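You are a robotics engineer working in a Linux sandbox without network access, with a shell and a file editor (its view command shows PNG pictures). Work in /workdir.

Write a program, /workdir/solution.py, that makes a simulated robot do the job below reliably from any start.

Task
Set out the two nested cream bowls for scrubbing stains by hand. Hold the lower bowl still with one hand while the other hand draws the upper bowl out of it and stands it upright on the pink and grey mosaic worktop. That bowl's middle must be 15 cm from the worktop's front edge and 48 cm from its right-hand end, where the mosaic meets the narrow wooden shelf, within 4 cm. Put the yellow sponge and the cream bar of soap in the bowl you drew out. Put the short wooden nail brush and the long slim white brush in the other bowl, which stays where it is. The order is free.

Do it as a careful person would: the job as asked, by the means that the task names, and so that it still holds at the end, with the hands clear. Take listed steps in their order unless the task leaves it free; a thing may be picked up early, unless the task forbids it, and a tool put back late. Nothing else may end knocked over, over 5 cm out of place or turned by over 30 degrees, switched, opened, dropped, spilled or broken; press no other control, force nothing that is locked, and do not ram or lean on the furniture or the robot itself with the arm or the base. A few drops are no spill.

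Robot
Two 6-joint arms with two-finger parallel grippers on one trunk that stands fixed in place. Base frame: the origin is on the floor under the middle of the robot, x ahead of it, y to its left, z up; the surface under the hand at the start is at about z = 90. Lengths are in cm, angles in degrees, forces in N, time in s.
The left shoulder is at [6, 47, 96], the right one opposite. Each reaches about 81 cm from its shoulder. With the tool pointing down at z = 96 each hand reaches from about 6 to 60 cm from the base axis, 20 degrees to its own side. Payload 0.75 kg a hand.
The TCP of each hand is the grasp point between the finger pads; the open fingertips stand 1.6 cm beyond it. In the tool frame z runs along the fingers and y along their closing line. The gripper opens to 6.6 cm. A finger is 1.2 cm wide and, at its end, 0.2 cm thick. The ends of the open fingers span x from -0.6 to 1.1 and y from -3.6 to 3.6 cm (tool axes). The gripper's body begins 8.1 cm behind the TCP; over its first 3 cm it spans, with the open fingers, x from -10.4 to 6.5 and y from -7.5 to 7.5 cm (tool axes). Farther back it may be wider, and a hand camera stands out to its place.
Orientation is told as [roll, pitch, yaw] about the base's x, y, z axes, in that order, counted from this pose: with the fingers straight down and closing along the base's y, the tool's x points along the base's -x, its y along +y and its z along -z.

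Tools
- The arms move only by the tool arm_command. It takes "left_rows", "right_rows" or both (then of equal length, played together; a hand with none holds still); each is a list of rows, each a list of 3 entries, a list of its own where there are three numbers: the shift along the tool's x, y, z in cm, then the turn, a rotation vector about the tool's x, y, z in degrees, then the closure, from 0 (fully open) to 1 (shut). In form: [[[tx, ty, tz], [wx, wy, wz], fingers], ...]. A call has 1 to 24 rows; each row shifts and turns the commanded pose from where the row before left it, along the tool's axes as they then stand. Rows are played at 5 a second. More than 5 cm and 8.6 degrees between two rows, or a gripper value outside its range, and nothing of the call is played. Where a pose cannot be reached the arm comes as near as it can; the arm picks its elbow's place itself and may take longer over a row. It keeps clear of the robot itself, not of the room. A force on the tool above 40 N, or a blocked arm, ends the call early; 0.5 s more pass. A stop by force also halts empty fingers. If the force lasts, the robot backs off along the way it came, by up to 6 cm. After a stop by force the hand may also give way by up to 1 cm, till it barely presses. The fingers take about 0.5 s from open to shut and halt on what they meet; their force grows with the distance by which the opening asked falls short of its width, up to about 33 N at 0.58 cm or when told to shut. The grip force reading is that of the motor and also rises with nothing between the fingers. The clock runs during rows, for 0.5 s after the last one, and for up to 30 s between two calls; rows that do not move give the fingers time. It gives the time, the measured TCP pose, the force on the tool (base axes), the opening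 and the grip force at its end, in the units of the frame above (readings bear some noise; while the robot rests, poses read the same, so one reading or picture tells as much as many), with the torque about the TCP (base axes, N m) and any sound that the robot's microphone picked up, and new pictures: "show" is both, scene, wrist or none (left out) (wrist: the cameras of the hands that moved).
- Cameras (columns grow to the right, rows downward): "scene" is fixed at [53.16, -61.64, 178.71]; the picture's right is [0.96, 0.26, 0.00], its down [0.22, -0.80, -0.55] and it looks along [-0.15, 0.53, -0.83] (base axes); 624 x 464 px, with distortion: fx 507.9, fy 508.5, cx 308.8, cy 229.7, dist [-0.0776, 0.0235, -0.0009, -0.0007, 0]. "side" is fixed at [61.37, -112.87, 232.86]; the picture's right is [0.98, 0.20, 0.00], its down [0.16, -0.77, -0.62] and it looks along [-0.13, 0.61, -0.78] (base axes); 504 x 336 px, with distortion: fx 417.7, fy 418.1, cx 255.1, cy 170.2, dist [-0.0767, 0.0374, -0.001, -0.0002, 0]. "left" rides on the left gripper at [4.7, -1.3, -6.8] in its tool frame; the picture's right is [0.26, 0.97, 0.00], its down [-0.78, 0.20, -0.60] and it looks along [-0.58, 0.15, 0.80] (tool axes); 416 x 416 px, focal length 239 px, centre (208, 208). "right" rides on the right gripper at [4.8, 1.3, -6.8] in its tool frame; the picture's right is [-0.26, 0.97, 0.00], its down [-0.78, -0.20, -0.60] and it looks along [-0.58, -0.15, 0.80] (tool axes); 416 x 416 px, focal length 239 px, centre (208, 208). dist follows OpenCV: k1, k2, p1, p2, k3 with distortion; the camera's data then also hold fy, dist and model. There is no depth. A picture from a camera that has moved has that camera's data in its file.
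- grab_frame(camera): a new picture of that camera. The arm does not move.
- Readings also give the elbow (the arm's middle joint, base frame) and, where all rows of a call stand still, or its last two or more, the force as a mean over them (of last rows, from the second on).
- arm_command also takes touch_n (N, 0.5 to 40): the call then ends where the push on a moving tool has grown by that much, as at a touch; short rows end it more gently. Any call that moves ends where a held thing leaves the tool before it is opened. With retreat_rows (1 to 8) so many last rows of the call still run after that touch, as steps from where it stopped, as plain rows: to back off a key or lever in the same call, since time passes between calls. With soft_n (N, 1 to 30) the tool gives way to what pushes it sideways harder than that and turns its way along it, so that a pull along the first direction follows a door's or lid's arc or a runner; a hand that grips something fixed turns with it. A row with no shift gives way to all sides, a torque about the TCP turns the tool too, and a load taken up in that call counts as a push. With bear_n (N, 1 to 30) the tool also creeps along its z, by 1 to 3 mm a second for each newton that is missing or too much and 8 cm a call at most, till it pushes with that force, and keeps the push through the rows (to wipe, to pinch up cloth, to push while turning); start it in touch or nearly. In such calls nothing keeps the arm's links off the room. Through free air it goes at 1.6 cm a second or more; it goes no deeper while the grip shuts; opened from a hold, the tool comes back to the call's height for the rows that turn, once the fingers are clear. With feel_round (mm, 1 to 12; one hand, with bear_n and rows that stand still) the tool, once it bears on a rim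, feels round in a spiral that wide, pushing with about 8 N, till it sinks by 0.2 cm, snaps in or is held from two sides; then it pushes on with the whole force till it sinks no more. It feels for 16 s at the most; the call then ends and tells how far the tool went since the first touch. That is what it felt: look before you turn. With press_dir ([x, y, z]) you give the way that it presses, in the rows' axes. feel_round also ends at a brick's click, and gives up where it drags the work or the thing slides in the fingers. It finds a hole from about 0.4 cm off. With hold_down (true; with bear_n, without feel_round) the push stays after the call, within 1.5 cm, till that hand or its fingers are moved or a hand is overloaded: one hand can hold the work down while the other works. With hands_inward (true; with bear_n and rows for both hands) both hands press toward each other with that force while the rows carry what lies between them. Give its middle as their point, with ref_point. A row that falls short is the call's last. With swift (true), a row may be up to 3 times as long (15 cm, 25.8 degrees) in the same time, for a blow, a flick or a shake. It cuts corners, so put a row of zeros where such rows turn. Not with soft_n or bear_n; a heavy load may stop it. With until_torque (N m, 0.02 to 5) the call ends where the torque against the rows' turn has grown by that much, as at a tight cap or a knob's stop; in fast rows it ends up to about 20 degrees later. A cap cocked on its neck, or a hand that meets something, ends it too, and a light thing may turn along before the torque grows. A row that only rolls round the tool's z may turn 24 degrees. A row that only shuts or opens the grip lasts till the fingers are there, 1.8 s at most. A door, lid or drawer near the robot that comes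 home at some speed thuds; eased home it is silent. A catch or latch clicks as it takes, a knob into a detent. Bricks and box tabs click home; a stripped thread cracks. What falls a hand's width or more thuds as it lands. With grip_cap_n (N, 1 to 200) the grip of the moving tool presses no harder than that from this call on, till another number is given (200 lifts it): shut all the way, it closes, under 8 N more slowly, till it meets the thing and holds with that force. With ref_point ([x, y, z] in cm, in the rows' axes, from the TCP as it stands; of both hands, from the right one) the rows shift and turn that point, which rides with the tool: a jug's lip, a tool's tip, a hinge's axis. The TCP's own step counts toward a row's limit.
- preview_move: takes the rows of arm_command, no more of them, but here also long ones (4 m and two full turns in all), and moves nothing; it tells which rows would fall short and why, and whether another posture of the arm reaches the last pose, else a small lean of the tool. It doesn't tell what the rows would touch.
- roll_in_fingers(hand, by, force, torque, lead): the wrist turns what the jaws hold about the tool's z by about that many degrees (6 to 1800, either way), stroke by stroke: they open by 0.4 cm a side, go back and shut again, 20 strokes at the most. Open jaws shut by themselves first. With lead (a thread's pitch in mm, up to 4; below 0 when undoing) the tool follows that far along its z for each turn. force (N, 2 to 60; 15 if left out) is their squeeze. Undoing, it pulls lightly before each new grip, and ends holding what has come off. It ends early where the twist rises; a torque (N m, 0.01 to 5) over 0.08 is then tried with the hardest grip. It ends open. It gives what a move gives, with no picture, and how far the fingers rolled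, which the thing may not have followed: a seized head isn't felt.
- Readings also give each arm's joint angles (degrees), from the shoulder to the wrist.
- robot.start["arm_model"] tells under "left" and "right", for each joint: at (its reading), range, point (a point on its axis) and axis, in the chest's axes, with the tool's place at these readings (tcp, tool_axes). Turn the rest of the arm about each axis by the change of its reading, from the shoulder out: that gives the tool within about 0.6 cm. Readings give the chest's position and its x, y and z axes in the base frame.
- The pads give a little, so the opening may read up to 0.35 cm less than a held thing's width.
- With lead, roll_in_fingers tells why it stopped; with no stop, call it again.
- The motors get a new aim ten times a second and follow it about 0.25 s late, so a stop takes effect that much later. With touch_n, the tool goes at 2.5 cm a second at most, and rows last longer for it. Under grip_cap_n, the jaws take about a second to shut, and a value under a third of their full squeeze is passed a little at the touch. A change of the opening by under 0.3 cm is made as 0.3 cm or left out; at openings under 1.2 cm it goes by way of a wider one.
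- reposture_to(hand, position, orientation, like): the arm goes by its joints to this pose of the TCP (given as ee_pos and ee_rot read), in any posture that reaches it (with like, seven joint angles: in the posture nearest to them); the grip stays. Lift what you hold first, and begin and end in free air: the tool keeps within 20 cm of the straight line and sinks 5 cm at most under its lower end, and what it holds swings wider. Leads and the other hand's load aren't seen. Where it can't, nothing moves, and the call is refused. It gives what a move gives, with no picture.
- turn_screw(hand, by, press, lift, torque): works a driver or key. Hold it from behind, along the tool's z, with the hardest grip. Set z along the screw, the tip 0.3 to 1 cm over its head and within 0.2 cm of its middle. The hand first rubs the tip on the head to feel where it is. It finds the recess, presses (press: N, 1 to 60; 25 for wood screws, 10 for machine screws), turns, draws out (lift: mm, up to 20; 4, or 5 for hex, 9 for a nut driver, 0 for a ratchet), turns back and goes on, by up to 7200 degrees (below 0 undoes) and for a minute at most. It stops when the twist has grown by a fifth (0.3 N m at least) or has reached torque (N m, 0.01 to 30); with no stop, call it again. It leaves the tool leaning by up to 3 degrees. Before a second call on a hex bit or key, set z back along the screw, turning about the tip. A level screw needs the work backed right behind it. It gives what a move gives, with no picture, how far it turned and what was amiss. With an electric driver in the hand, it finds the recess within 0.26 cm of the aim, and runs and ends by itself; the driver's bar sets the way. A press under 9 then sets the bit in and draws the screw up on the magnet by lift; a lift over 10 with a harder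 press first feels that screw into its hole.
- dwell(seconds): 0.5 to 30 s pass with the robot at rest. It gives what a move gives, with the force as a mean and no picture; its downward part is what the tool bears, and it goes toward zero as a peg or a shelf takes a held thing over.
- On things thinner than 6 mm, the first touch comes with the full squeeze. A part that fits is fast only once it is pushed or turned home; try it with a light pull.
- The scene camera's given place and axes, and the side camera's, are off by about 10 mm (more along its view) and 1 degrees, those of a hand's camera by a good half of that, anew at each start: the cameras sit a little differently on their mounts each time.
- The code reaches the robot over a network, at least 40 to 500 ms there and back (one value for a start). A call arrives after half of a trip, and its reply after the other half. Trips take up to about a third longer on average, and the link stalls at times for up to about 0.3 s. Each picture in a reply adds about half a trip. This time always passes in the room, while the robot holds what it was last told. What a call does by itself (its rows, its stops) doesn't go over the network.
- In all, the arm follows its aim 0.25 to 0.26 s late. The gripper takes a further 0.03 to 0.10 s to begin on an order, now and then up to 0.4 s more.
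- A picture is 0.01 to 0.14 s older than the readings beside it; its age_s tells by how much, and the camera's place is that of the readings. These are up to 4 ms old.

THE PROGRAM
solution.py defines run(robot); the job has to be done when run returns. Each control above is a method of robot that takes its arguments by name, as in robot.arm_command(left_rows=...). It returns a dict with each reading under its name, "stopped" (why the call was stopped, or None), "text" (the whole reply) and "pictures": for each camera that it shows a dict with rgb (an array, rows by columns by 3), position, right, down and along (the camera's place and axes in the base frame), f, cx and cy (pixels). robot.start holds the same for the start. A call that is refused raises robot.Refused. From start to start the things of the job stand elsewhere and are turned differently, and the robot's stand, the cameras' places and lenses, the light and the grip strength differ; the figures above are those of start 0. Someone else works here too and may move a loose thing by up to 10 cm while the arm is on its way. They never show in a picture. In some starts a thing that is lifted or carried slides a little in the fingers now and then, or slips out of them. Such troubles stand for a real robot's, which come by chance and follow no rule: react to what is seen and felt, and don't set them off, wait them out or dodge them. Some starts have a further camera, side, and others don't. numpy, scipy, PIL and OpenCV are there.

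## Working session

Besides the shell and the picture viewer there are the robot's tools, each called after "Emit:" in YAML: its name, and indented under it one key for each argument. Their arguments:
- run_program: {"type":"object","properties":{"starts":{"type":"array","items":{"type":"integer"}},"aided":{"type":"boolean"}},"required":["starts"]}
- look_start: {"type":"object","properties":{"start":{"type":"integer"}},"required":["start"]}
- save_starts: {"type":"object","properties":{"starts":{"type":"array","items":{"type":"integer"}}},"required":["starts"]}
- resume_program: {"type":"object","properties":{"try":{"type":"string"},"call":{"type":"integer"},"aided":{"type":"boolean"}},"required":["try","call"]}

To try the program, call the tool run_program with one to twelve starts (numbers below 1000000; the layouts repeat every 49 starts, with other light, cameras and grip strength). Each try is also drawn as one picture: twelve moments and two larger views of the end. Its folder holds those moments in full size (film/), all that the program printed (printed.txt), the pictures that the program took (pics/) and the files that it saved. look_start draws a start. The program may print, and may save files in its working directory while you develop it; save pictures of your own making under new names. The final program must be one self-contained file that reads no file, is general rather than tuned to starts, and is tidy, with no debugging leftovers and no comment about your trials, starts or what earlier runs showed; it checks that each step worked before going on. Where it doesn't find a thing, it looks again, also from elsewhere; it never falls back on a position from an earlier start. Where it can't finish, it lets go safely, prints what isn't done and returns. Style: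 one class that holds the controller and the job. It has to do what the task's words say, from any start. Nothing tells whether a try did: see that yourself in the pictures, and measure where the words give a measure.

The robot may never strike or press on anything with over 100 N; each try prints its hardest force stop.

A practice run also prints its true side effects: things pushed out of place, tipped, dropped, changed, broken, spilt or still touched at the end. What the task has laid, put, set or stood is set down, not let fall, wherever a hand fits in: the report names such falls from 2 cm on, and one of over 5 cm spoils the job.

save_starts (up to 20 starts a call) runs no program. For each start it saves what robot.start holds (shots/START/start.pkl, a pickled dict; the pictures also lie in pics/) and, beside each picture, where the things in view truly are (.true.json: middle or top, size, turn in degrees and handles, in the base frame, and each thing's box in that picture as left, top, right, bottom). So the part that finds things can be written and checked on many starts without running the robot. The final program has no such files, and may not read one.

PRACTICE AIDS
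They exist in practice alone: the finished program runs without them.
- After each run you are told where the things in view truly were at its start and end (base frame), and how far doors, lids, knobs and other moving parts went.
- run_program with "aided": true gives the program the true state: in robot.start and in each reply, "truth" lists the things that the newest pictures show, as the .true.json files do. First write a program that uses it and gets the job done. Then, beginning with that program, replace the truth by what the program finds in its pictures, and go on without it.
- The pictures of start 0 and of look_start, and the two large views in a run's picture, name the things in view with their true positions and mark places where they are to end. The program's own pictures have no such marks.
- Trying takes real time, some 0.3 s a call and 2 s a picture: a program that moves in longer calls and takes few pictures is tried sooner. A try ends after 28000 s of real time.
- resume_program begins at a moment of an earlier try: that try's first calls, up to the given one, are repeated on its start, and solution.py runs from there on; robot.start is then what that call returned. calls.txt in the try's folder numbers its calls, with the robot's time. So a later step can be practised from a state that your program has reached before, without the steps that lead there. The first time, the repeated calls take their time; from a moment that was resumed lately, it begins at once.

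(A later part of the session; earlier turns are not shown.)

```bash
cd /workdir && ls && wc -l src/* && cat mk.sh && cat src/a_mosaic*
```

```text
base_exp.py
bundle.py
crops.py
data
det1.py
dl.py
dv.sh
ed.py
edge1.py
edge2.py
ev1.py
ev2.py
ev3.py
feat1.py
fing.pkl
fing.py
fing2.py
fing3.py
fing4.py
fing5.py
fing6.py
fr4.py
fr5.py
fric.py
fric2.py
fric3.py
geo.py
grid.py
kin.pkl
kin1.py
kin2.py
lattice.py
lp.py
map.pkl
mk.sh
mkmap.py
mkrec.py
mkshots.py
mnt1.py
mont.py
offl.py
pert.py
pics
plan1.py
plan2.py
prof.py
reg1.py
reg2.py
reg3.py
reg4.py
replay.py
rp.py
rp2.py
runs
shape1.py
shots
show1.py
solution.py
sp1.py
sp2.py
sp3.py
src
start0
stat1.py
summ.py
summ2.py
summ3.py
t1.py
t2.py
t3.py
v
wb1.py
wb2.py
wb3.py
   293 src/a_mosaic.py
    68 src/b_fingers.py
   291 src/c1_colour.py
    93 src/c2_room.py
   143 src/d2_see.py
   318 src/d_control.py
   130 src/e_plan.py
   194 src/f_draw.py
   118 src/g_job.py
    75 src/x_dev.py
    29 src/x_exp1.py
    42 src/x_exp2.py
    52 src/x_exp3.py
    26 src/x_exp4.py
    53 src/x_exp5.py
    34 src/x_exp6.py
    22 src/x_exp7.py
    15 src/x_exp8.py
  1996 total
cd /workdir/src; cat a_mosaic.py b_fingers.py c1_colour.py c2_room.py d_control.py d2_see.py e_plan.py f_draw.py $(ls g_job.py 2>/dev/null) "$@" > ../solution.py
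from collections import namedtuple
from functools import lru_cache
from itertools import product

import cv2
import numpy as np
from scipy.ndimage import distance_transform_edt, map_coordinates
from scipy.optimize import least_squares
from scipy.spatial import cKDTree
from scipy.spatial.transform import Rotation

# The mosaic as seen from the robot: '#' is a pink tile, '.' a grey one.
TILES = """
.##..#.###.##.##.#.#..#
.##.#.#..##.#.#.##.#..#
.##.#.#.######...##.###
..#.#.#.##.#..#.#.#.##.
.###.#####.#...######.#
###..##.###.##..#.##.#.
#.#..##.#.#.#.###.#.###
###.#.####.#..#.##.#.#.
.##.#.##.##.#.#.##.####
#.##.##.###.###.#.##.##
#..##?????#.#.##.#.#.#.
##.#.?????.#.#..##.#.##
.#.#.##..#.##.#..#.#.#.
.#..#####.????.###.##.#
##.##..#...???.#.##.#..
#####.#.#.????.##.#.#..
#.####.#.#.??.##.#.#.#.
#.##.###..#.###.#...##.
.#.###.##.##.#.####.#.#
###.#.##...#...###.#.##
"""
PINK = np.array([[c == '#' for c in row[::-1]] for row in TILES.split()[::-1]])
DEPTH, FRONT_WIDTH, BACK_WIDTH = 60.35, 70.6, 68.37
# Things lie in the front part, which the arms reach.
REACHED_DEPTH = 41.0
GROUT = 0.45
MAP_SCALE, MAP_MARGIN = 4, 12
UP = np.array([0.0, 0.0, 1.0])


# ---------------------------------------------------------------- geometry

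def turn(vector):
    """The rotation matrix of a rotation vector in degrees."""
    return Rotation.from_rotvec(vector, degrees=True).as_matrix()


def turn_vector(matrix):
    return Rotation.from_matrix(matrix).as_rotvec(degrees=True)


def unit(v):
    return np.asarray(v, float) / np.linalg.norm(v)


def heading(degrees):
    return np.array([np.cos(np.radians(degrees)), np.sin(np.radians(degrees)), 0.0])


def make_view(picture, place, axes):
    """A picture with its camera's place and axes (columns: right, down, along)."""
    rgb = np.asarray(picture['rgb'], np.float32)
    return {'rgb': rgb, 'log': np.log(rgb + 6), 'p': place, 'R': axes,
            'f': np.array([picture['f'], picture.get('fy', picture['f'])]),
            'c': np.array([picture['cx'], picture['cy']]),
            'dist': np.array(picture.get('dist', np.zeros(5)), float)}


def project(view, points):
    d = (np.asarray(points, float) - view['p']) @ view['R']
    xy = np.clip(d[..., :2] / np.maximum(d[..., 2:], 1e-3), -1.5, 1.5)
    if view['dist'].any():
        k1, k2, p1, p2, k3 = view['dist']
        x, y = xy[..., 0], xy[..., 1]
        r = x * x + y * y
        g = 1 + r * (k1 + r * (k2 + r * k3))
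        xy = np.stack([x * g + 2 * p1 * x * y + p2 * (r + 2 * x * x),
                       y * g + p1 * (r + 2 * y * y) + 2 * p2 * x * y], -1)
    return xy * view['f'] + view['c']


def rays(view, pixels):
    """Directions through the pixels, in the camera's axes."""
    xy = (np.asarray(pixels, float).reshape(-1, 2) - view['c']) / view['f']
    if view['dist'].any():
        xy = cv2.undistortPoints(xy[:, None], np.eye(3), view['dist'])[:, 0]
    return np.column_stack([xy, np.ones(len(xy))])


def on_plane(view, directions, z=0.0):
    d = directions @ view['R'].T
    return view['p'] + d * ((z - view['p'][2]) / np.minimum(d[..., 2], -1e-3))[..., None]


def nudged(view, change):
    """The view turned by change[:3] and shifted by change[3:]."""
    return {**view, 'R': turn(change[:3]) @ view['R'], 'p': view['p'] + change[3:]}


def sample(image, pixels):
    return map_coordinates(image, [pixels[..., 1], pixels[..., 0]], order=1, mode='nearest')


def in_picture(view, pixels, margin=2):
    size = np.array(view['rgb'].shape[1::-1])
    return np.all((pixels > margin) & (pixels < size - 1 - margin), -1)


def blur(image, sigma):
    return cv2.GaussianBlur(image, (0, 0), sigma)


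# ---------------------------------------------------------------- the mosaic

def tile_point(row, column):
    """The worktop point at these tile counts from the front edge and the right-hand end."""
    u, v = np.broadcast_arrays(row / PINK.shape[0], column / PINK.shape[1])
    return np.stack([u * DEPTH, v * (FRONT_WIDTH + u * (BACK_WIDTH - FRONT_WIDTH)), 0 * u], -1)


def tile_counts(points):
    u = points[..., 0] / DEPTH
    v = points[..., 1] / (FRONT_WIDTH + np.clip(u, 0, 1) * (BACK_WIDTH - FRONT_WIDTH))
    return u * PINK.shape[0], v * PINK.shape[1]


def on_mosaic(points, margin=0.0):
    x, y = points[..., 0], points[..., 1]
    width = FRONT_WIDTH + x / DEPTH * (BACK_WIDTH - FRONT_WIDTH)
    return (x > -margin) & (x < DEPTH + margin) & (y > -margin) & (y < width + margin)


def on_pink(points, inset=0.0):
    """Whether the points lie on a pink tile, at least inset (in tiles) from its grout line."""
    row, column = tile_counts(points)
    pink = PINK[np.clip(row, 0, PINK.shape[0] - 1).astype(int),
                np.clip(column, 0, PINK.shape[1] - 1).astype(int)]
    inner = np.maximum(abs(row % 1 - 0.5), abs(column % 1 - 0.5)) < 0.5 - inset
    return pink & inner & on_mosaic(points)


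def ground_grid(x_range, y_range, scale):
    x, y = np.meshgrid(np.arange(*x_range, 1 / scale), np.arange(*y_range, 1 / scale), indexing='ij')
    return np.stack([x, y, 0 * x], -1)


def pink_map(sigma):
    grid = ground_grid((-MAP_MARGIN, DEPTH + MAP_MARGIN), (-MAP_MARGIN, FRONT_WIDTH + MAP_MARGIN), MAP_SCALE)
    return blur(on_pink(grid, 0.05).astype(np.float32), sigma * MAP_SCALE)


def pink_borders():
    """Points on the sides of the pink tiles, with the direction into the tile."""
    row, column = np.nonzero(PINK)
    points, inward = [], []
    for dr, dc in ((-1, 0), (1, 0), (0, -1), (0, 1)):
        for along in (-0.2, 0.2):
            r, c = row + 0.5 + dr / 2 + along * dc, column + 0.5 + dc / 2 + along * dr
            keep = (r > 0) & (r < PINK.shape[0]) & (c > 0) & (c < PINK.shape[1])
            direction = np.tile([-dr, -dc, 0.0], (keep.sum(), 1))
            points.append(tile_point(r[keep], c[keep]) + direction * GROUT / 2)
            inward.append(direction)
    return np.vstack(points), np.vstack(inward)


PINK_MAPS = {sigma: pink_map(sigma) for sigma in (1.0, 0.5)}
BORDERS, INWARD = pink_borders()


def redness(view):
    return view['log'][..., 0] - view['log'][..., 1]


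def find_worktop(view, height):
    """Where the mosaic's front right corner lies in a base-frame view: (place, axes, match)."""
    pattern = PINK_MAPS[0.5][::2, ::2]
    pattern = (pattern - blur(pattern, 6))[2 * MAP_MARGIN:-2 * MAP_MARGIN, 2 * MAP_MARGIN:-2 * MAP_MARGIN]
    grid = ground_grid((-10, 130), (-85, 85), MAP_SCALE / 2)
    red, best = blur(redness(view), 1), None
    for yaw in np.arange(-15, 15.1, 1.5):
        axes = turn(UP * yaw)
        pixels = project(view, grid @ axes.T + UP * height)
        top = sample(red, pixels)
        top = np.clip(top - blur(top, 6), -0.15, 0.15) * in_picture(view, pixels)
        match = cv2.matchTemplate(top.astype(np.float32), pattern, cv2.TM_CCORR)
        at = np.unravel_index(match.argmax(), match.shape)
        if best is None or match[at] > best[2]:
            best = axes @ grid[at] + UP * height, axes, match[at]
    return best[:2]


def match_pattern(view, hidden, spread):
    """Turn and shift a view, by about spread degrees at most, till the tile pattern fits."""
    height, width = hidden.shape
    pixels = np.mgrid[3:width - 3:5, 3:height - 3:5].reshape(2, -1).T
    directions = rays(view, pixels)
    ground = on_plane(view, directions)
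    colour = blur(view['log'], 1.2)[pixels[:, 1], pixels[:, 0]]
    steep = view['p'][2] / np.linalg.norm(ground - view['p'], axis=1)
    keep = on_mosaic(ground, -0.5) & (steep > 0.35) & ~hidden[pixels[:, 1], pixels[:, 0]]
    if keep.sum() < 150:
        return view, 0.0
    yellow = colour[:, 1] - colour[:, 2]
    keep &= (yellow < np.percentile(yellow[keep], 30) + 0.12)
    keep &= colour[:, 0] > np.percentile(colour[keep, 0], 80) - 1.1
    chosen = np.flatnonzero(keep)
    chosen = chosen[np.linspace(0, len(chosen) - 1, min(len(chosen), 1500)).astype(int)]
    directions, red = directions[chosen], (colour[:, 0] - colour[:, 1])[chosen]
    red = np.clip(red, *np.percentile(red, [15, 85]))
    red = (red - red.mean()) / (red.std() + 1e-6)

    def expected(change, sigma):
        at = (on_plane(nudged(view, change), directions)[:, :2] + MAP_MARGIN) * MAP_SCALE
        value = sample(PINK_MAPS[sigma], at[:, ::-1])
        return (value - value.mean()) / (value.std() + 1e-6)

    def settle(change, sigma):
        weight = np.repeat([2 / spread, 1.0], 3)
        return least_squares(lambda c: np.r_[expected(c + change, sigma) - red, (c + change) * weight],
                             np.zeros(6), jac=lambda c: numeric_jacobian(
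                                 lambda k: np.r_[expected(k + change, sigma) - red, (k + change) * weight], c, 0.05),
                             max_nfev=12).x + change

    tilts = np.arange(-spread, spread + 0.1, 1.5)
    guesses = [np.array([a, b, c, 0, 0, 0]) for a in tilts for b in tilts for c in tilts[1::2]]
    guesses.sort(key=lambda g: -expected(g, 1.0) @ red)
    seeds = [np.zeros(6)]
    for guess in guesses:
        if len(seeds) < 4 and all(abs(guess - s)[:2].max() > 2 for s in seeds[1:]):
            seeds.append(guess)
    fits = [settle(settle(seed, 1.0), 0.5) for seed in seeds]
    scores = [expected(fit, 0.5) @ red / len(red) for fit in fits]
    return nudged(view, fits[int(np.argmax(scores))]), max(scores)


def numeric_jacobian(function, x, step):
    middle = function(x)
    return np.column_stack([(function(x + step * e) - middle) / step for e in np.eye(len(x))])


def peak_offset(profiles):
    """For each row: the place of its maximum, between samples and counted from the middle, and its value."""
    n = profiles.shape[1]
    k = np.clip(profiles.argmax(1), 1, n - 2)
    left, middle, right = (profiles[np.arange(len(k)), k + i] for i in (-1, 0, 1))
    fine = 0.5 * (left - right) / np.minimum(left - 2 * middle + right, -1e-9)
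    return k + np.clip(fine, -1, 1) - (n - 1) / 2, middle


def match_borders(view, hidden, reach):
    """Refine a view on the sides of the pink tiles. Returns it, and how many sides agree and are in view."""
    pixels = project(view, BORDERS)
    along = np.cross(INWARD, UP)
    tangent = project(view, BORDERS + 0.1 * along) - pixels
    normal = tangent[:, ::-1] * [1, -1] / (np.linalg.norm(tangent, axis=1, keepdims=True) + 1e-9)
    gain = np.sum((project(view, BORDERS + 0.1 * INWARD) - pixels) * normal, 1) / 0.1
    keep = in_picture(view, pixels, 6) & (abs(gain) > 1.6) & (sample(hidden.astype(np.float32), pixels) == 0)
    if keep.sum() < 20:
        return view, 0, 0
    points, inward, along, normal, gain = (a[keep] for a in (BORDERS, INWARD, along, normal, gain))
    steps = np.linspace(-reach - 0.2, reach + 0.2, int(2 * reach / 0.05) + 9)
    strip = (points[:, None, None] + steps[None, :, None, None] * inward[:, None, None]
             + np.linspace(-0.4, 0.4, 5)[None, None, :, None] * along[:, None, None])
    profile = sample(blur(view['log'][..., 1], 0.6), project(view, strip)).mean(2)
    offset, drop = peak_offset(profile[:, :-6] - profile[:, 6:])
    good = (drop > 0.06) & (drop < 1.1) & (abs(offset) * 0.05 < reach)
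    if good.sum() < 20:
        return view, 0, 0
    seen = project(view, points + inward * offset[:, None] * (steps[1] - steps[0]))
    points, normal, gain, seen = points[good], normal[good], gain[good], seen[good]
    scale = np.sign(gain) / np.hypot(0.25, 0.03 * gain)

    def misfit(x):
        gap = np.sum((project(nudged(view, x[:6]), points) - seen) * normal, 1)
        return (gap + x[6] * gain) * scale + x[7]

    fit = least_squares(misfit, np.zeros(8), loss='cauchy', f_scale=reach * 3)
    return nudged(view, fit.x[:6]), np.sum(abs(fit.fun) < 1.5), keep.sum()


def register(view, hidden, spread):
    """The view with its camera's true pose over the worktop, or None if the mosaic isn't recognised."""
    matched, score = match_pattern(view, hidden, spread)
    fits = []
    for fit in [matched] * bool(score > 0.45) + [view] * (spread < 5):
        for reach in (0.9, 0.6, 0.3):
            fit, agreeing, visible = match_borders(fit, hidden, reach)
        if agreeing > max(40, 0.4 * visible):
            fits.append({**fit, 'agreeing': agreeing})
    return max(fits, key=lambda fit: fit['agreeing'], default=None)
```

```bash
cd /workdir && cat src/b_fingers* src/c1_colour*
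```

```text
# ---------------------------------------------------------------- the fingers

# Poses of a hand are those of the point between its fingertips, which lies here in the tool frame.
TIP = np.array([0.37, 0.0, 1.55])
# A finger's outline from that point (y from its pad): the corners of its end, then one on each long side.
FINGER = np.array([[0.5, 0.02, 0.045], [-0.5, -0.015, -0.045], [1.0, 1.24, -2.6], [-1.44, 0.25, -2.6]])


def finger_outline(width):
    """Points along the outline of both fingers, each with a second point farther along the same edge."""
    points, ahead = [], []
    for side in (-1, 1):
        near, far, back, inner = (FINGER + [0, width / 2, 0]) * [1, side, 1]
        for a, b, shares in ((back, near, np.linspace(0, 0.75, 12)), (near, far, np.linspace(0.15, 0.85, 6)),
                             (far, inner, np.linspace(0.08, 1, 14))):
            points.append(a + shares[:, None] * (b - a))
            ahead.append(points[-1] + side * 0.01 * (b - a))
    return np.vstack(points), np.vstack(ahead)


def fit_mount(views, width):
    """A hand camera's true place on its gripper, from views in the hand's frame, and the share of the
    fingers' outline that agrees."""
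    given = views[0]
    image = np.mean([v['log'][..., 0] for v in views], 0)
    points, ahead = finger_outline(width)

    def outline(view, shift=0.0):
        pixels = project(view, points - shift)
        tangent = project(view, ahead - shift) - pixels
        return pixels, tangent[..., ::-1] * [-1, 1] / np.linalg.norm(tangent, axis=-1, keepdims=True)

    def refine(change):
        for reach in (5, 3, 2, 2):
            pixels, outward = outline(nudged(given, change))
            steps = np.arange(-reach - 1, reach + 1.1, 0.5)
            profile = sample(sharp, pixels[:, None] + steps[:, None] * outward[:, None])
            offset, rise = peak_offset(profile[:, 4:] - profile[:, :-4])
            good = (rise > 0.08) & in_picture(given, pixels, 5)
            seen = pixels + outward * offset[:, None] * 0.5
            fit = least_squares(lambda x: np.r_[np.sum((project(nudged(given, x), points) - seen) * outward, 1)[good],
                                                x[:3] * reach / 2], change, loss='soft_l1', f_scale=0.5)
            change = fit.x
        unlikely = 0.15 * max(0, np.linalg.norm(change[3:]) - 1.3)
        return nudged(given, change), np.sum(abs(fit.fun[:-3]) < 0.8) / len(points) - unlikely

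    span = np.arange(-2.1, 2.11, 0.15)
    shifts = np.stack(np.meshgrid(span, span[2:-2], span), -1).reshape(-1, 1, 3)
    pixels, outward = outline(given, shifts)
    sharp, soft = blur(image, 0.8), blur(image, 1.5)
    rise = sample(soft, pixels + 3 * outward) - sample(soft, pixels - 3 * outward)
    score = np.mean(np.clip(rise, -0.3, 0.3) * in_picture(given, pixels), 1)
    return max((refine(np.r_[0, 0, 0, shifts[k, 0]]) for k in np.argsort(-score)[:6]), key=lambda fit: fit[1])


def finger_mask(mount, width):
    """Where the fingers and their holders stand in a hand camera's picture."""
    mask = np.zeros(mount['rgb'].shape[:2], np.uint8)
    near, far, back, inner = FINGER
    finger = [near, far, near + 1.9 * (back - near), far + 3.0 * (inner - far), (1.5, 0.5, -5.0), (-2.5, 3.5, -6.5)]
    holder = [(1.4, 1.4, -3.8), (1.4, 2.4, -3.8), (2.0, 0.5, -5.2), (2.0, 3.5, -5.2), (0.5, 0.5, -7), (0.5, 4.0, -7)]
    for side in (-1, 1):
        for corners in (finger, holder):
            pixels = project(mount, (np.array(corners) + [0, width / 2, 0]) * [1, side, 1])
            cv2.fillConvexPoly(mask, cv2.convexHull(pixels.round().astype(np.int32)), 1)
    return cv2.dilate(mask, np.ones((7, 7), np.uint8)) > 0


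# ---------------------------------------------------------------- the things' shapes

def rounded_block(length, width, low, high, corner, chamfer):
    """The corner points of a block along x."""
    angles = np.radians((np.arange(4)[:, None] * 90 + [0, 30, 60, 90]).ravel())
    middles = np.repeat([[1, 1], [-1, 1], [-1, -1], [1, -1]], 4, 0) * [length / 2 - corner, width / 2 - corner]
    ring = np.column_stack([np.cos(angles), np.sin(angles)])
    return np.vstack([np.column_stack([middles + ring * (corner - inset), np.full(16, z)]) for z, inset in
                      ((low, chamfer), (low + chamfer, 0), (high - chamfer, 0), (high, chamfer))])


def circle(radius, z, count=48):
    angles = np.linspace(0, 2 * np.pi, count, endpoint=False)
    return np.column_stack([radius * np.cos(angles), radius * np.sin(angles), np.full(count, z)])


RIM_RADIUS, RIM_HEIGHT, WALL, NEST = 7.45, 6.8, 0.35, 2.5
# A bowl's outside as radius and height.
PROFILE = np.array([[3.3, 0], [3.66, 0.5], [4.16, 1], [4.84, 1.5], [5.37, 2], [5.87, 2.5], [6.24, 3], [6.54, 3.5],
                    [6.79, 4], [6.98, 4.5], [7.16, 5], [7.3, 5.5], [7.4, 6.1], [RIM_RADIUS, RIM_HEIGHT - 0.05]])
BOWL = np.vstack([circle(*ring) for ring in PROFILE])
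# The middle line of the white brush's handle; its head lies toward x.
HANDLE = np.array([[-7.8, -0.1, 0.6], [-5.3, -0.2, 1.0], [-3, -0.33, 1.65], [-1, -0.36, 1.76], [1, -0.29, 1.65], [4, -0.05, 1.4]])
HANDLE_RINGS = HANDLE[:, None] + circle(1, 0, 12)[:, [2, 0, 1]] * [0, 0.62, 0.52]
# The sponge is thicker toward x.
WEDGE = rounded_block(9.2, 5.95, 0, 2.8, 0.3, 0.2)
WEDGE[:, 2] *= 1 + 0.074 * WEDGE[:, 0]

BOWLS = ('lower bowl', 'upper bowl')
ROUND = (*BOWLS, 'stack')
LOPSIDED = ('sponge', 'white brush')
# The turns about its length with which a thing may lie after a fall.
ROLLS = {'sponge': (0, 90), 'nail brush': (0, 180, 90), 'white brush': (0, 90, -90, 180)}
# Each thing as it lies on the worktop: the convex parts that show its colour.
SHAPES = {
    'lower bowl': [BOWL],
    'upper bowl': [BOWL],
    'stack': [BOWL, BOWL + UP * NEST],
    'sponge': [WEDGE],
    'soap': [rounded_block(7.4, 4.6, 0, 2.0, 0.9, 0.45)],
    'nail brush': [rounded_block(9.5, 3.6, 1.4, 3.4, 1.0, 0.35)],
    'white brush': [rounded_block(3.8, 1.3, 0.1, 2.0, 0.1, 0.05) + [5.9, 0, 0]]
                   + [HANDLE_RINGS[k:k + 2].reshape(-1, 3) for k in range(len(HANDLE) - 1)],
}


def parts_at(kind, place, axes):
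    return [part @ axes.T + place for part in SHAPES[kind]]


def silhouette(view, parts, grow=0):
    mask = np.zeros(view['rgb'].shape[:2], np.uint8)
    for part in parts:
        part = part[(part - view['p']) @ view['R'][:, 2] > 0.5]
        if len(part) > 2:
            cv2.fillConvexPoly(mask, cv2.convexHull((8 * project(view, part)).astype(np.int32)), 1, shift=3)
    return cv2.dilate(mask, np.ones((2 * grow + 1, 2 * grow + 1), np.uint8)) > 0


def outline(view, parts):
    """Points on the silhouette of convex parts: their places, their outward directions in the picture, their parts."""
    hulls, points, normals, owners = [], [], [], []
    for owner, part in enumerate(parts):
        part = part[(part - view['p']) @ view['R'][:, 2] > 0.5]
        pixels = project(view, part).astype(np.float32)
        order = cv2.convexHull(pixels, returnPoints=False)[:, 0] if len(part) > 2 else []
        hulls.append(pixels[order])
        for a, b in zip(order, np.roll(order, -1)):
            length = min(np.linalg.norm(pixels[b] - pixels[a]) / 3, np.linalg.norm(part[b] - part[a]) / 0.25)
            count = int(length + 0.7)
            for share in (np.arange(count) + 0.5) / max(count, 1):
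                points.append(part[a] + share * (part[b] - part[a]))
                normals.append(unit((pixels[b] - pixels[a])[::-1] * [1, -1]))
                owners.append(owner)
    points, normals, owners = np.reshape(points, (-1, 3)), np.reshape(normals, (-1, 2)), np.array(owners, int)
    pixels = project(view, points)
    keep = in_picture(view, pixels, 4)
    for other, hull in enumerate(hulls):
        for k in np.flatnonzero(keep & (owners != other) & (len(hull) > 2)):
            keep[k] = cv2.pointPolygonTest(hull, (pixels[k] + normals[k]).tolist(), False) < 0
    return points[keep], normals[keep], owners[keep]


# ---------------------------------------------------------------- finding the things

def chroma(log):
    """Yellowness, redness and brightness of logarithmic colours."""
    red, green, blue = np.moveaxis(log, -1, 0)
    return np.stack([(red + green) / 2 - blue, red - green, green], -1)


def add_colours(view):
    """Give a registered view its colours relative to the grey tiles nearby, and what lies under each pixel."""
    height, width = view['hidden'].shape
    ground = on_plane(view, rays(view, np.mgrid[:height, :width].reshape(2, -1).T[:, ::-1])).reshape(height, width, 3)
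    colour = chroma(blur(view['log'], 0.7))
    row, column = tile_counts(ground)
    inset = 0.5 - np.maximum(abs(row % 1 - 0.5), abs(column % 1 - 0.5))
    mosaic = on_mosaic(ground, -0.2) & (np.linalg.norm(ground - view['p'], axis=-1) < 4.5 * view['p'][2])
    chosen = np.flatnonzero(mosaic & ~view['hidden'] & (inset > 0.22))
    chosen = chosen[np.linspace(0, len(chosen) - 1, 900).astype(int)]
    points, tiles = ground.reshape(-1, 3)[chosen], colour.reshape(-1, 3)[chosen]
    pink = on_pink(points)
    plain = tiles[:, 2] > np.percentile(tiles[:, 2], 85) - 1.3
    plain &= tiles[:, 0] < np.percentile(tiles[plain, 0], 15) + 0.13
    to_pink = np.array([0.04, 0.19, -0.45])
    if min((plain & pink).sum(), (plain & ~pink).sum()) > 30:
        to_pink = np.median(tiles[plain & pink], 0) - np.median(tiles[plain & ~pink], 0)
    grey = tiles - pink[:, None] * to_pink
    usual = np.median(grey[plain], 0)
    trust = plain / (1 + np.sum(((grey - usual) / [0.07, 0.07, 0.5]) ** 2, 1)) ** 2
    coarse = np.clip(ground[6::12, 6::12, None, :2], 0, [DEPTH, FRONT_WIDTH])
    weight = trust * np.exp(-np.sum((coarse - points[:, :2]) ** 2, -1) / 80)
    field = (weight @ grey + usual) / (weight.sum(-1, keepdims=True) + 1)
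    colour = colour - cv2.resize(field.astype(np.float32), (width, height))
    view.update(colour=colour, mosaic=mosaic, grout=inset < 0.13, pink=on_pink(ground, 0.13), to_pink=to_pink,
                hidden=view['hidden'] | (cv2.dilate((colour[..., 2] < -1.05).astype(np.uint8), np.ones((3, 3))) > 0))
    return view


def ramp(value, low, high):
    return np.clip((value - low) / (high - low), 0, 1)


def creaminess(view, kind):
    """How yellowish each pixel is. Cream things turn white where they are overexposed."""
    cream = view['colour'] @ [1, -0.3, 0]
    if kind in ROUND or kind == 'soap':
        cream += 0.3 * ramp(blur(view['rgb'][..., 1], 0.7), 140, 250) * ramp(view['colour'][..., 2], 0, 0.45)
    return cream


def likeness(view, kind):
    """How much each pixel has the thing's colour, from 0 to 1."""
    _, red, bright = np.moveaxis(view['colour'], -1, 0)
    cream = creaminess(view, kind)
    if kind == 'sponge':
        return ramp(cream, 0.45, 0.75)
    if kind == 'nail brush':
        return ramp(cream, 0.1, 0.36) * ramp(red, 0.09, 0.15) * ramp(cream, 0.75, 0.6)
    if kind == 'white brush':
        pale = bright - 1.5 * red + 2 * np.clip(cream, -0.05, 0.05)
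        over_pink = ramp(pale / (1.5 * view['to_pink'][1] - view['to_pink'][2]), -0.65, -0.25)
        return np.where(view['pink'], over_pink, 0.15 + 0.85 * ramp(pale, -0.05, 0.45)) * ramp(cream, 0.2, 0.13)
    return ramp(cream, 0.03, 0.17) * ramp(cream, 0.45, 0.35) * ramp(red, 0.19, 0.13)


def evidence(view, kind, covered):
    """For each pixel: 1 speaks for the thing, -1 against it."""
    votes = 2 * likeness(view, kind).astype(np.float32) - 1
    if kind == 'nail brush':
        bristles = int(1.5 * view['f'][0] / view['p'][2]) * 2 + 1
        votes = cv2.morphologyEx(votes, cv2.MORPH_CLOSE, cv2.getStructuringElement(cv2.MORPH_ELLIPSE, (bristles,) * 2))
    votes = np.where(view['mosaic'], votes, np.minimum(votes, 0) * (kind != 'white brush'))
    if kind == 'white brush':
        votes = np.where(view['grout'], 0.5 * votes, votes)
    if kind in BOWLS:
        covered = covered | (likeness(view, 'sponge') + likeness(view, 'nail brush') > 0.5)
    return np.where(view['hidden'] | covered, 0, votes).astype(np.float32)


def probes(kind):
    """Points inside a thing, and points around it."""
    if kind == 'white brush':
        x = np.linspace(-7.3, 7.3, 19)
        line = np.column_stack([x, np.interp(x, *HANDLE.T[:2]), np.interp(x, *HANDLE.T[::2]).round(0).clip(0.8, 1.6)])
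        return line, np.vstack([line[::2] + [0, 1.7, 0], line[::2] - [0, 1.7, 0], line[[0, -1]] * [1.25, 1, 1]])
    if kind in ROUND:
        top = RIM_HEIGHT + NEST * (kind == 'stack')
        inside = np.vstack([circle(6.8, top - 0.3, 16), circle(3.5, top - 0.3, 8), circle(5.8, 3, 8), circle(3.2, 0.8, 6)])
        return inside, circle(9.2, top - 0.3, 16)
    low, high = SHAPES[kind][0].min(0), SHAPES[kind][0].max(0)
    box = np.stack(np.meshgrid(np.linspace(-1, 1, 5), [-1, 0, 1], [0]), -1).reshape(-1, 3)
    rim = box[abs(box).max(1) == 1]
    return box * (high - 0.6) + UP * (low + high) / 2, rim * (high + 1.5) + UP * (low + high) / 2


def search(views, kind, covers, near=None):
    """The best place and yaw for a thing on the worktop, with a score of 1 for a clear view of it.
    covers holds the parts of other things; near limits the search to the surroundings of a place."""
    scale, pad = 2.5, 25
    low, high = np.array([0.0, 0.0]), np.array([REACHED_DEPTH, FRONT_WIDTH + 1])
    if near is not None:
        low, high = near[:2] - 11, near[:2] + 11
    grid = ground_grid(*np.transpose([low - pad / scale, high + pad / scale]), scale)
    inside, around = probes(kind)
    layers = {z: np.zeros(grid.shape[:2], np.float32) for z in inside[:, 2]}
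    seen = np.zeros(grid.shape[:2], np.float32)
    for view in views:
        votes = evidence(view, kind, silhouette(view, covers, 2))
        for z in layers:
            points = grid + UP * z
            pixels = project(view, points)
            visible = in_picture(view, pixels) & ((points - view['p']) @ view['R'][:, 2] > 1)
            layers[z] += blur(sample(votes, pixels) * visible, 0.5)
            seen += blur(1.0 * (sample(abs(votes), pixels) * visible > 0), 3) / len(layers)
    rows, columns = np.array(grid.shape[:2]) - 2 * pad

    def mean_at(points, axes):
        shifts = (points @ axes.T * scale).round().astype(int) + pad
        return sum(layers[z][i:i + rows, j:j + columns] for (i, j, _), z in zip(shifts, points[:, 2])) / len(points)

    best = (-1.0, None, 0.0)
    for yaw in [0] if kind in ROUND else range(0, 360, 4) if kind == 'white brush' else range(0, 180, 6):
        axes = turn(UP * yaw)
        within, without = mean_at(inside, axes), mean_at(around, axes)
        score = (within + np.minimum(within, -without)) / 2
        score = score / np.sqrt(np.maximum(seen[pad:pad + rows, pad:pad + columns], 1))
        i, j = np.unravel_index(score.argmax(), score.shape)
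        if score[i, j] > best[0]:
            best = float(score[i, j]), grid[i + pad, j + pad], yaw
    return best


def edges(view, kind, parts, covered, reach):
    """Where the picture shows the parts' outline, at most reach cm from where it is expected.
    Returns the outline's points, directions and parts, the pixels seen, and how many points were in view."""
    points, normals, owners = outline(view, parts)
    pixels = project(view, points)
    gain = view['f'][0] / np.median((np.vstack(parts) - view['p']) @ view['R'][:, 2]).clip(5)
    half = int(2 * max(reach * gain, 1.5)) + 3
    strip = pixels[:, None] + np.arange(-half, half + 1)[:, None] * 0.5 * normals[:, None]
    blocked = view['hidden'] | covered
    if kind == 'white brush':
        profile = np.stack([sample(view['colour'][..., k], strip) for k in range(3)], -1) @ [2, -1.5, 1]
        step, least = abs(profile[:, :-6] - profile[:, 6:]), 0.07
        grout = sample((view['grout'] & view['mosaic']).astype(np.float32), strip) > 0.5
        step *= np.where(grout[:, 6:] | grout[:, 3:-3], 0.25, 1)
    else:
        profile = sample(creaminess(view, kind), strip)
        step, least = profile[:, :-6] - profile[:, 6:], {'sponge': 0.25, 'nail brush': 0.12}.get(kind, 0.05)
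    clear = sample(blocked.astype(np.float32), strip).max(1, initial=0) == 0
    offset, strength = peak_offset(step)
    good = clear & (strength > least) & (abs(offset) < half - 3.5)
    return points[good], normals[good], owners[good], (pixels + normals * offset[:, None] * 0.5)[good], clear.sum()


def fit_outline(views, kind, pose_of, start, leeway, covers=(), reaches=(0.9, 0.5, 0.25)):
    """Refine the numbers from which pose_of makes the (place, axes) of each part. leeway tells how far each may be
    off. Returns them, the share of the outline in view that agrees, and how many of its points do."""
    numbers, leeway = np.array(start, float), np.array(leeway, float)
    covered = [silhouette(view, covers, 2) for view in views]
    for reach in reaches:
        poses = pose_of(numbers)
        parts = [part @ axes.T + place for part, (place, axes) in zip(SHAPES[kind], poses)]
        found = [edges(view, kind, parts, mask, reach) for view, mask in zip(views, covered)]
        own = []
        for points, _, owners, _, _ in found:
            places, axes = (np.array(column)[owners] for column in zip(*poses))
            own.append(np.einsum('nij,ni->nj', axes, points - places))

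        def misfit(trial):
            places, axes = (np.array(column) for column in zip(*pose_of(trial)))
            gaps = []
            for view, local, (_, normals, owners, seen, _) in zip(views, own, found):
                points = np.einsum('nij,nj->ni', axes[owners], local) + places[owners]
                gain = view['f'][0] / np.linalg.norm(points - view['p'], axis=1)
                gaps.append(np.sum((project(view, points) - seen) * normals, 1) / np.hypot(0.6, 0.07 * gain))
            gaps, scale = np.concatenate(gaps), max(1, 3 * reach)
            return np.r_[np.sign(gaps) * scale * np.sqrt(np.log1p((gaps / scale) ** 2)), (trial - start) / leeway]

        fit = least_squares(misfit, numbers, x_scale=leeway, max_nfev=15)
        numbers = fit.x
    agreeing = np.sum(abs(fit.fun[:-len(numbers)]) < 1.1)
    return numbers, agreeing / max(sum(f[-1] for f in found), 12), agreeing


def fit_lying(views, kind, place, yaw, covers=(), slides=(0,)):
    """Refine the place and yaw of a thing that lies on the worktop, on whichever side. slides are the shifts along
    its length to start from. Returns place and yaw, and the share of the outline that agrees."""
    def fit(roll, flip, slide):
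        rolled, points = turn([roll, 0, 0]), np.vstack(SHAPES[kind])
        shift = [0, points[:, 2].max() / 2 * rolled[2, 1], -(points @ rolled[2]).min() if roll else 0]

        def pose_of(numbers):
            level = turn(UP * numbers[2])
            return [(np.r_[numbers[:2], 0] + level @ shift, level @ rolled)] * len(SHAPES[kind])

        start = [*(place + slide * heading(yaw))[:2], yaw + flip]
        return fit_outline(views, kind, pose_of, start, [1, 1, 10], covers)

    fits = []
    for roll in ROLLS.get(kind, (0,)):
        flips = (0, 180) if kind in LOPSIDED or roll % 180 else (0,)
        fits += [fit(roll, flip, slide) for flip in flips for slide in slides]
        numbers, share, _ = max(fits, key=lambda result: result[2] * result[1] ** 0.3)
        if share > 0.62:
            break
    return np.r_[numbers[:2], 0], numbers[2], share
```

```bash
cd /workdir && cat src/c2_room*
```

```text
# ---------------------------------------------------------------- room to move

SIZES = {'sponge': np.array([9.2, 5.95, 3.5]), 'soap': np.array([7.4, 4.6, 2.0]),
         'nail brush': np.array([9.5, 3.6, 3.4]), 'white brush': np.array([15.6, 1.9, 2.6])}
# A bowl's inside as radius and height.
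HOLLOW = np.array([[0, 0.95], [3.3, 1.05], [4.25, 1.5], [4.86, 2], [5.38, 2.5], [5.8, 3], [6.13, 3.5], [6.4, 4],
                   [6.8, 5], [7.05, 6.1], [RIM_RADIUS - WALL, RIM_HEIGHT], [RIM_RADIUS, RIM_HEIGHT]])
# Cuts through a finger: how far behind its tip, from and to which x, and how thick.
FINGER_CUTS = np.array([[0, -0.5, 0.5, 0.2], [2.6, -1.44, 1.0, 1.24], [5, -2.3, 1.5, 2.3], [7, -2.8, 2.0, 4.0],
                        [9.7, -2.8, 2.0, 4.2]])


def box_points(*spans):
    return np.stack(np.meshgrid(*spans), -1).reshape(-1, 3)


def bowl_distances():
    """The distance from a bowl's wall, in steps of 0.05 over the radius and the height (from -8)."""
    wall = np.zeros((320, 480), np.uint8)
    cv2.fillPoly(wall, [((np.vstack([[0, 0], PROFILE, HOLLOW[::-1]]) + [0, 8]) * 20).round().astype(np.int32)[:, ::-1]], 1)
    return (distance_transform_edt(1 - wall) - distance_transform_edt(wall)) / 20


def skin(kind):
    """Points spread over a thing's surface."""
    if kind in BOWLS:
        return BOWL[::3]
    if kind == 'white brush':
        x = np.arange(-7.8, 4, 0.3)
        line = np.column_stack([x, np.interp(x, *HANDLE.T[:2]), np.interp(x, *HANDLE.T[::2])])
        handle = line[:, None] + [[0, -0.6, 0], [0, 0, -0.55], [0, 0.6, 0]]
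        return np.vstack([handle.reshape(-1, 3), box_points(np.linspace(4, 7.8, 8), [-0.65, 0.65], [0.1, 2.0])])
    length, width, height = SIZES[kind]
    underside = box_points(np.linspace(-1, 1, 7) * (length / 2 - 1), np.linspace(-1, 1, 5) * (width / 2 - 0.3), [0])
    if kind == 'nail brush':
        return np.vstack([*SHAPES[kind], underside * [1.05, 0.85, 1]])
    return np.vstack([rounded_block(length, width, 0, height, 0.7, 0.25), underside])


BOWL_DISTANCES = bowl_distances()
SKINS = {name: skin(name) for name in (*BOWLS, *SIZES)}


@lru_cache
def gripper_points(width):
    """Points on a gripper that is this far open, in the frame of its fingertips."""
    behind = np.arange(0, 9.6, 0.5)
    low, high, thick = (np.interp(behind, FINGER_CUTS[:, 0], column)[:, None] for column in FINGER_CUTS.T[1:])
    across, outward = np.array([[0, 0.5, 1, 0, 1, 0, 0.25, 0.5, 0.75, 1], [0, 0, 0, 0.5, 0.5, 1, 1, 1, 1, 1]])
    x, y = low + across * (high - low), width / 2 + outward * thick
    finger = np.stack([x, y, 0 * x - behind[:, None]], -1).reshape(-1, 3)
    body = box_points(np.linspace(-10.8, 6.1, 10), np.linspace(-7.5, 7.5, 8), [-9.7, -12.7])
    camera = box_points([2.4, 4.4, 6.4], [-3, -1, 1, 3], [-7.0])
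    return np.vstack([finger, finger * [1, -1, 1], body, camera])


def placed(points, pose):
    return points @ pose[1].T + pose[0]


def composed(pose, local):
    """A pose that is given in the frame of another one."""
    return placed(local[0], pose), pose[1] @ local[1]


def inverse(pose):
    return -pose[0] @ pose[1], pose[1].T


def between(start, end, length):
    """The pose that lies this far from start on the straight way to end."""
    return start[0] + length * unit(end[0] - start[0]), start[1]


def distance(name, pose, points):
    """How far the points are from a thing; less than 0 inside it."""
    local = (points - pose[0]) @ pose[1]
    if name in BOWLS:
        radius, height = np.hypot(local[..., 0], local[..., 1]), local[..., 2] + 8
        return BOWL_DISTANCES[np.minimum(radius * 20, 319).astype(int), np.clip(height * 20, 0, 479).astype(int)]
    excess = abs(local - UP * SIZES[name][2] / 2) - SIZES[name] / 2
    return np.linalg.norm(np.maximum(excess, 0), axis=-1) + np.minimum(excess.max(-1), 0)


def top(name, pose, points):
    """The height of a level thing's upper surface at these points, or 0 beside it."""
    local = (points - pose[0]) @ pose[1]
    if name in BOWLS:
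        radius = np.hypot(local[..., 0], local[..., 1])
        return (np.interp(radius, *HOLLOW.T) + pose[0][2]) * (radius < RIM_RADIUS + 0.1)
    return (SIZES[name][2] + pose[0][2]) * np.all(abs(local[..., :2]) < SIZES[name][:2] / 2 + 0.2, -1)
```

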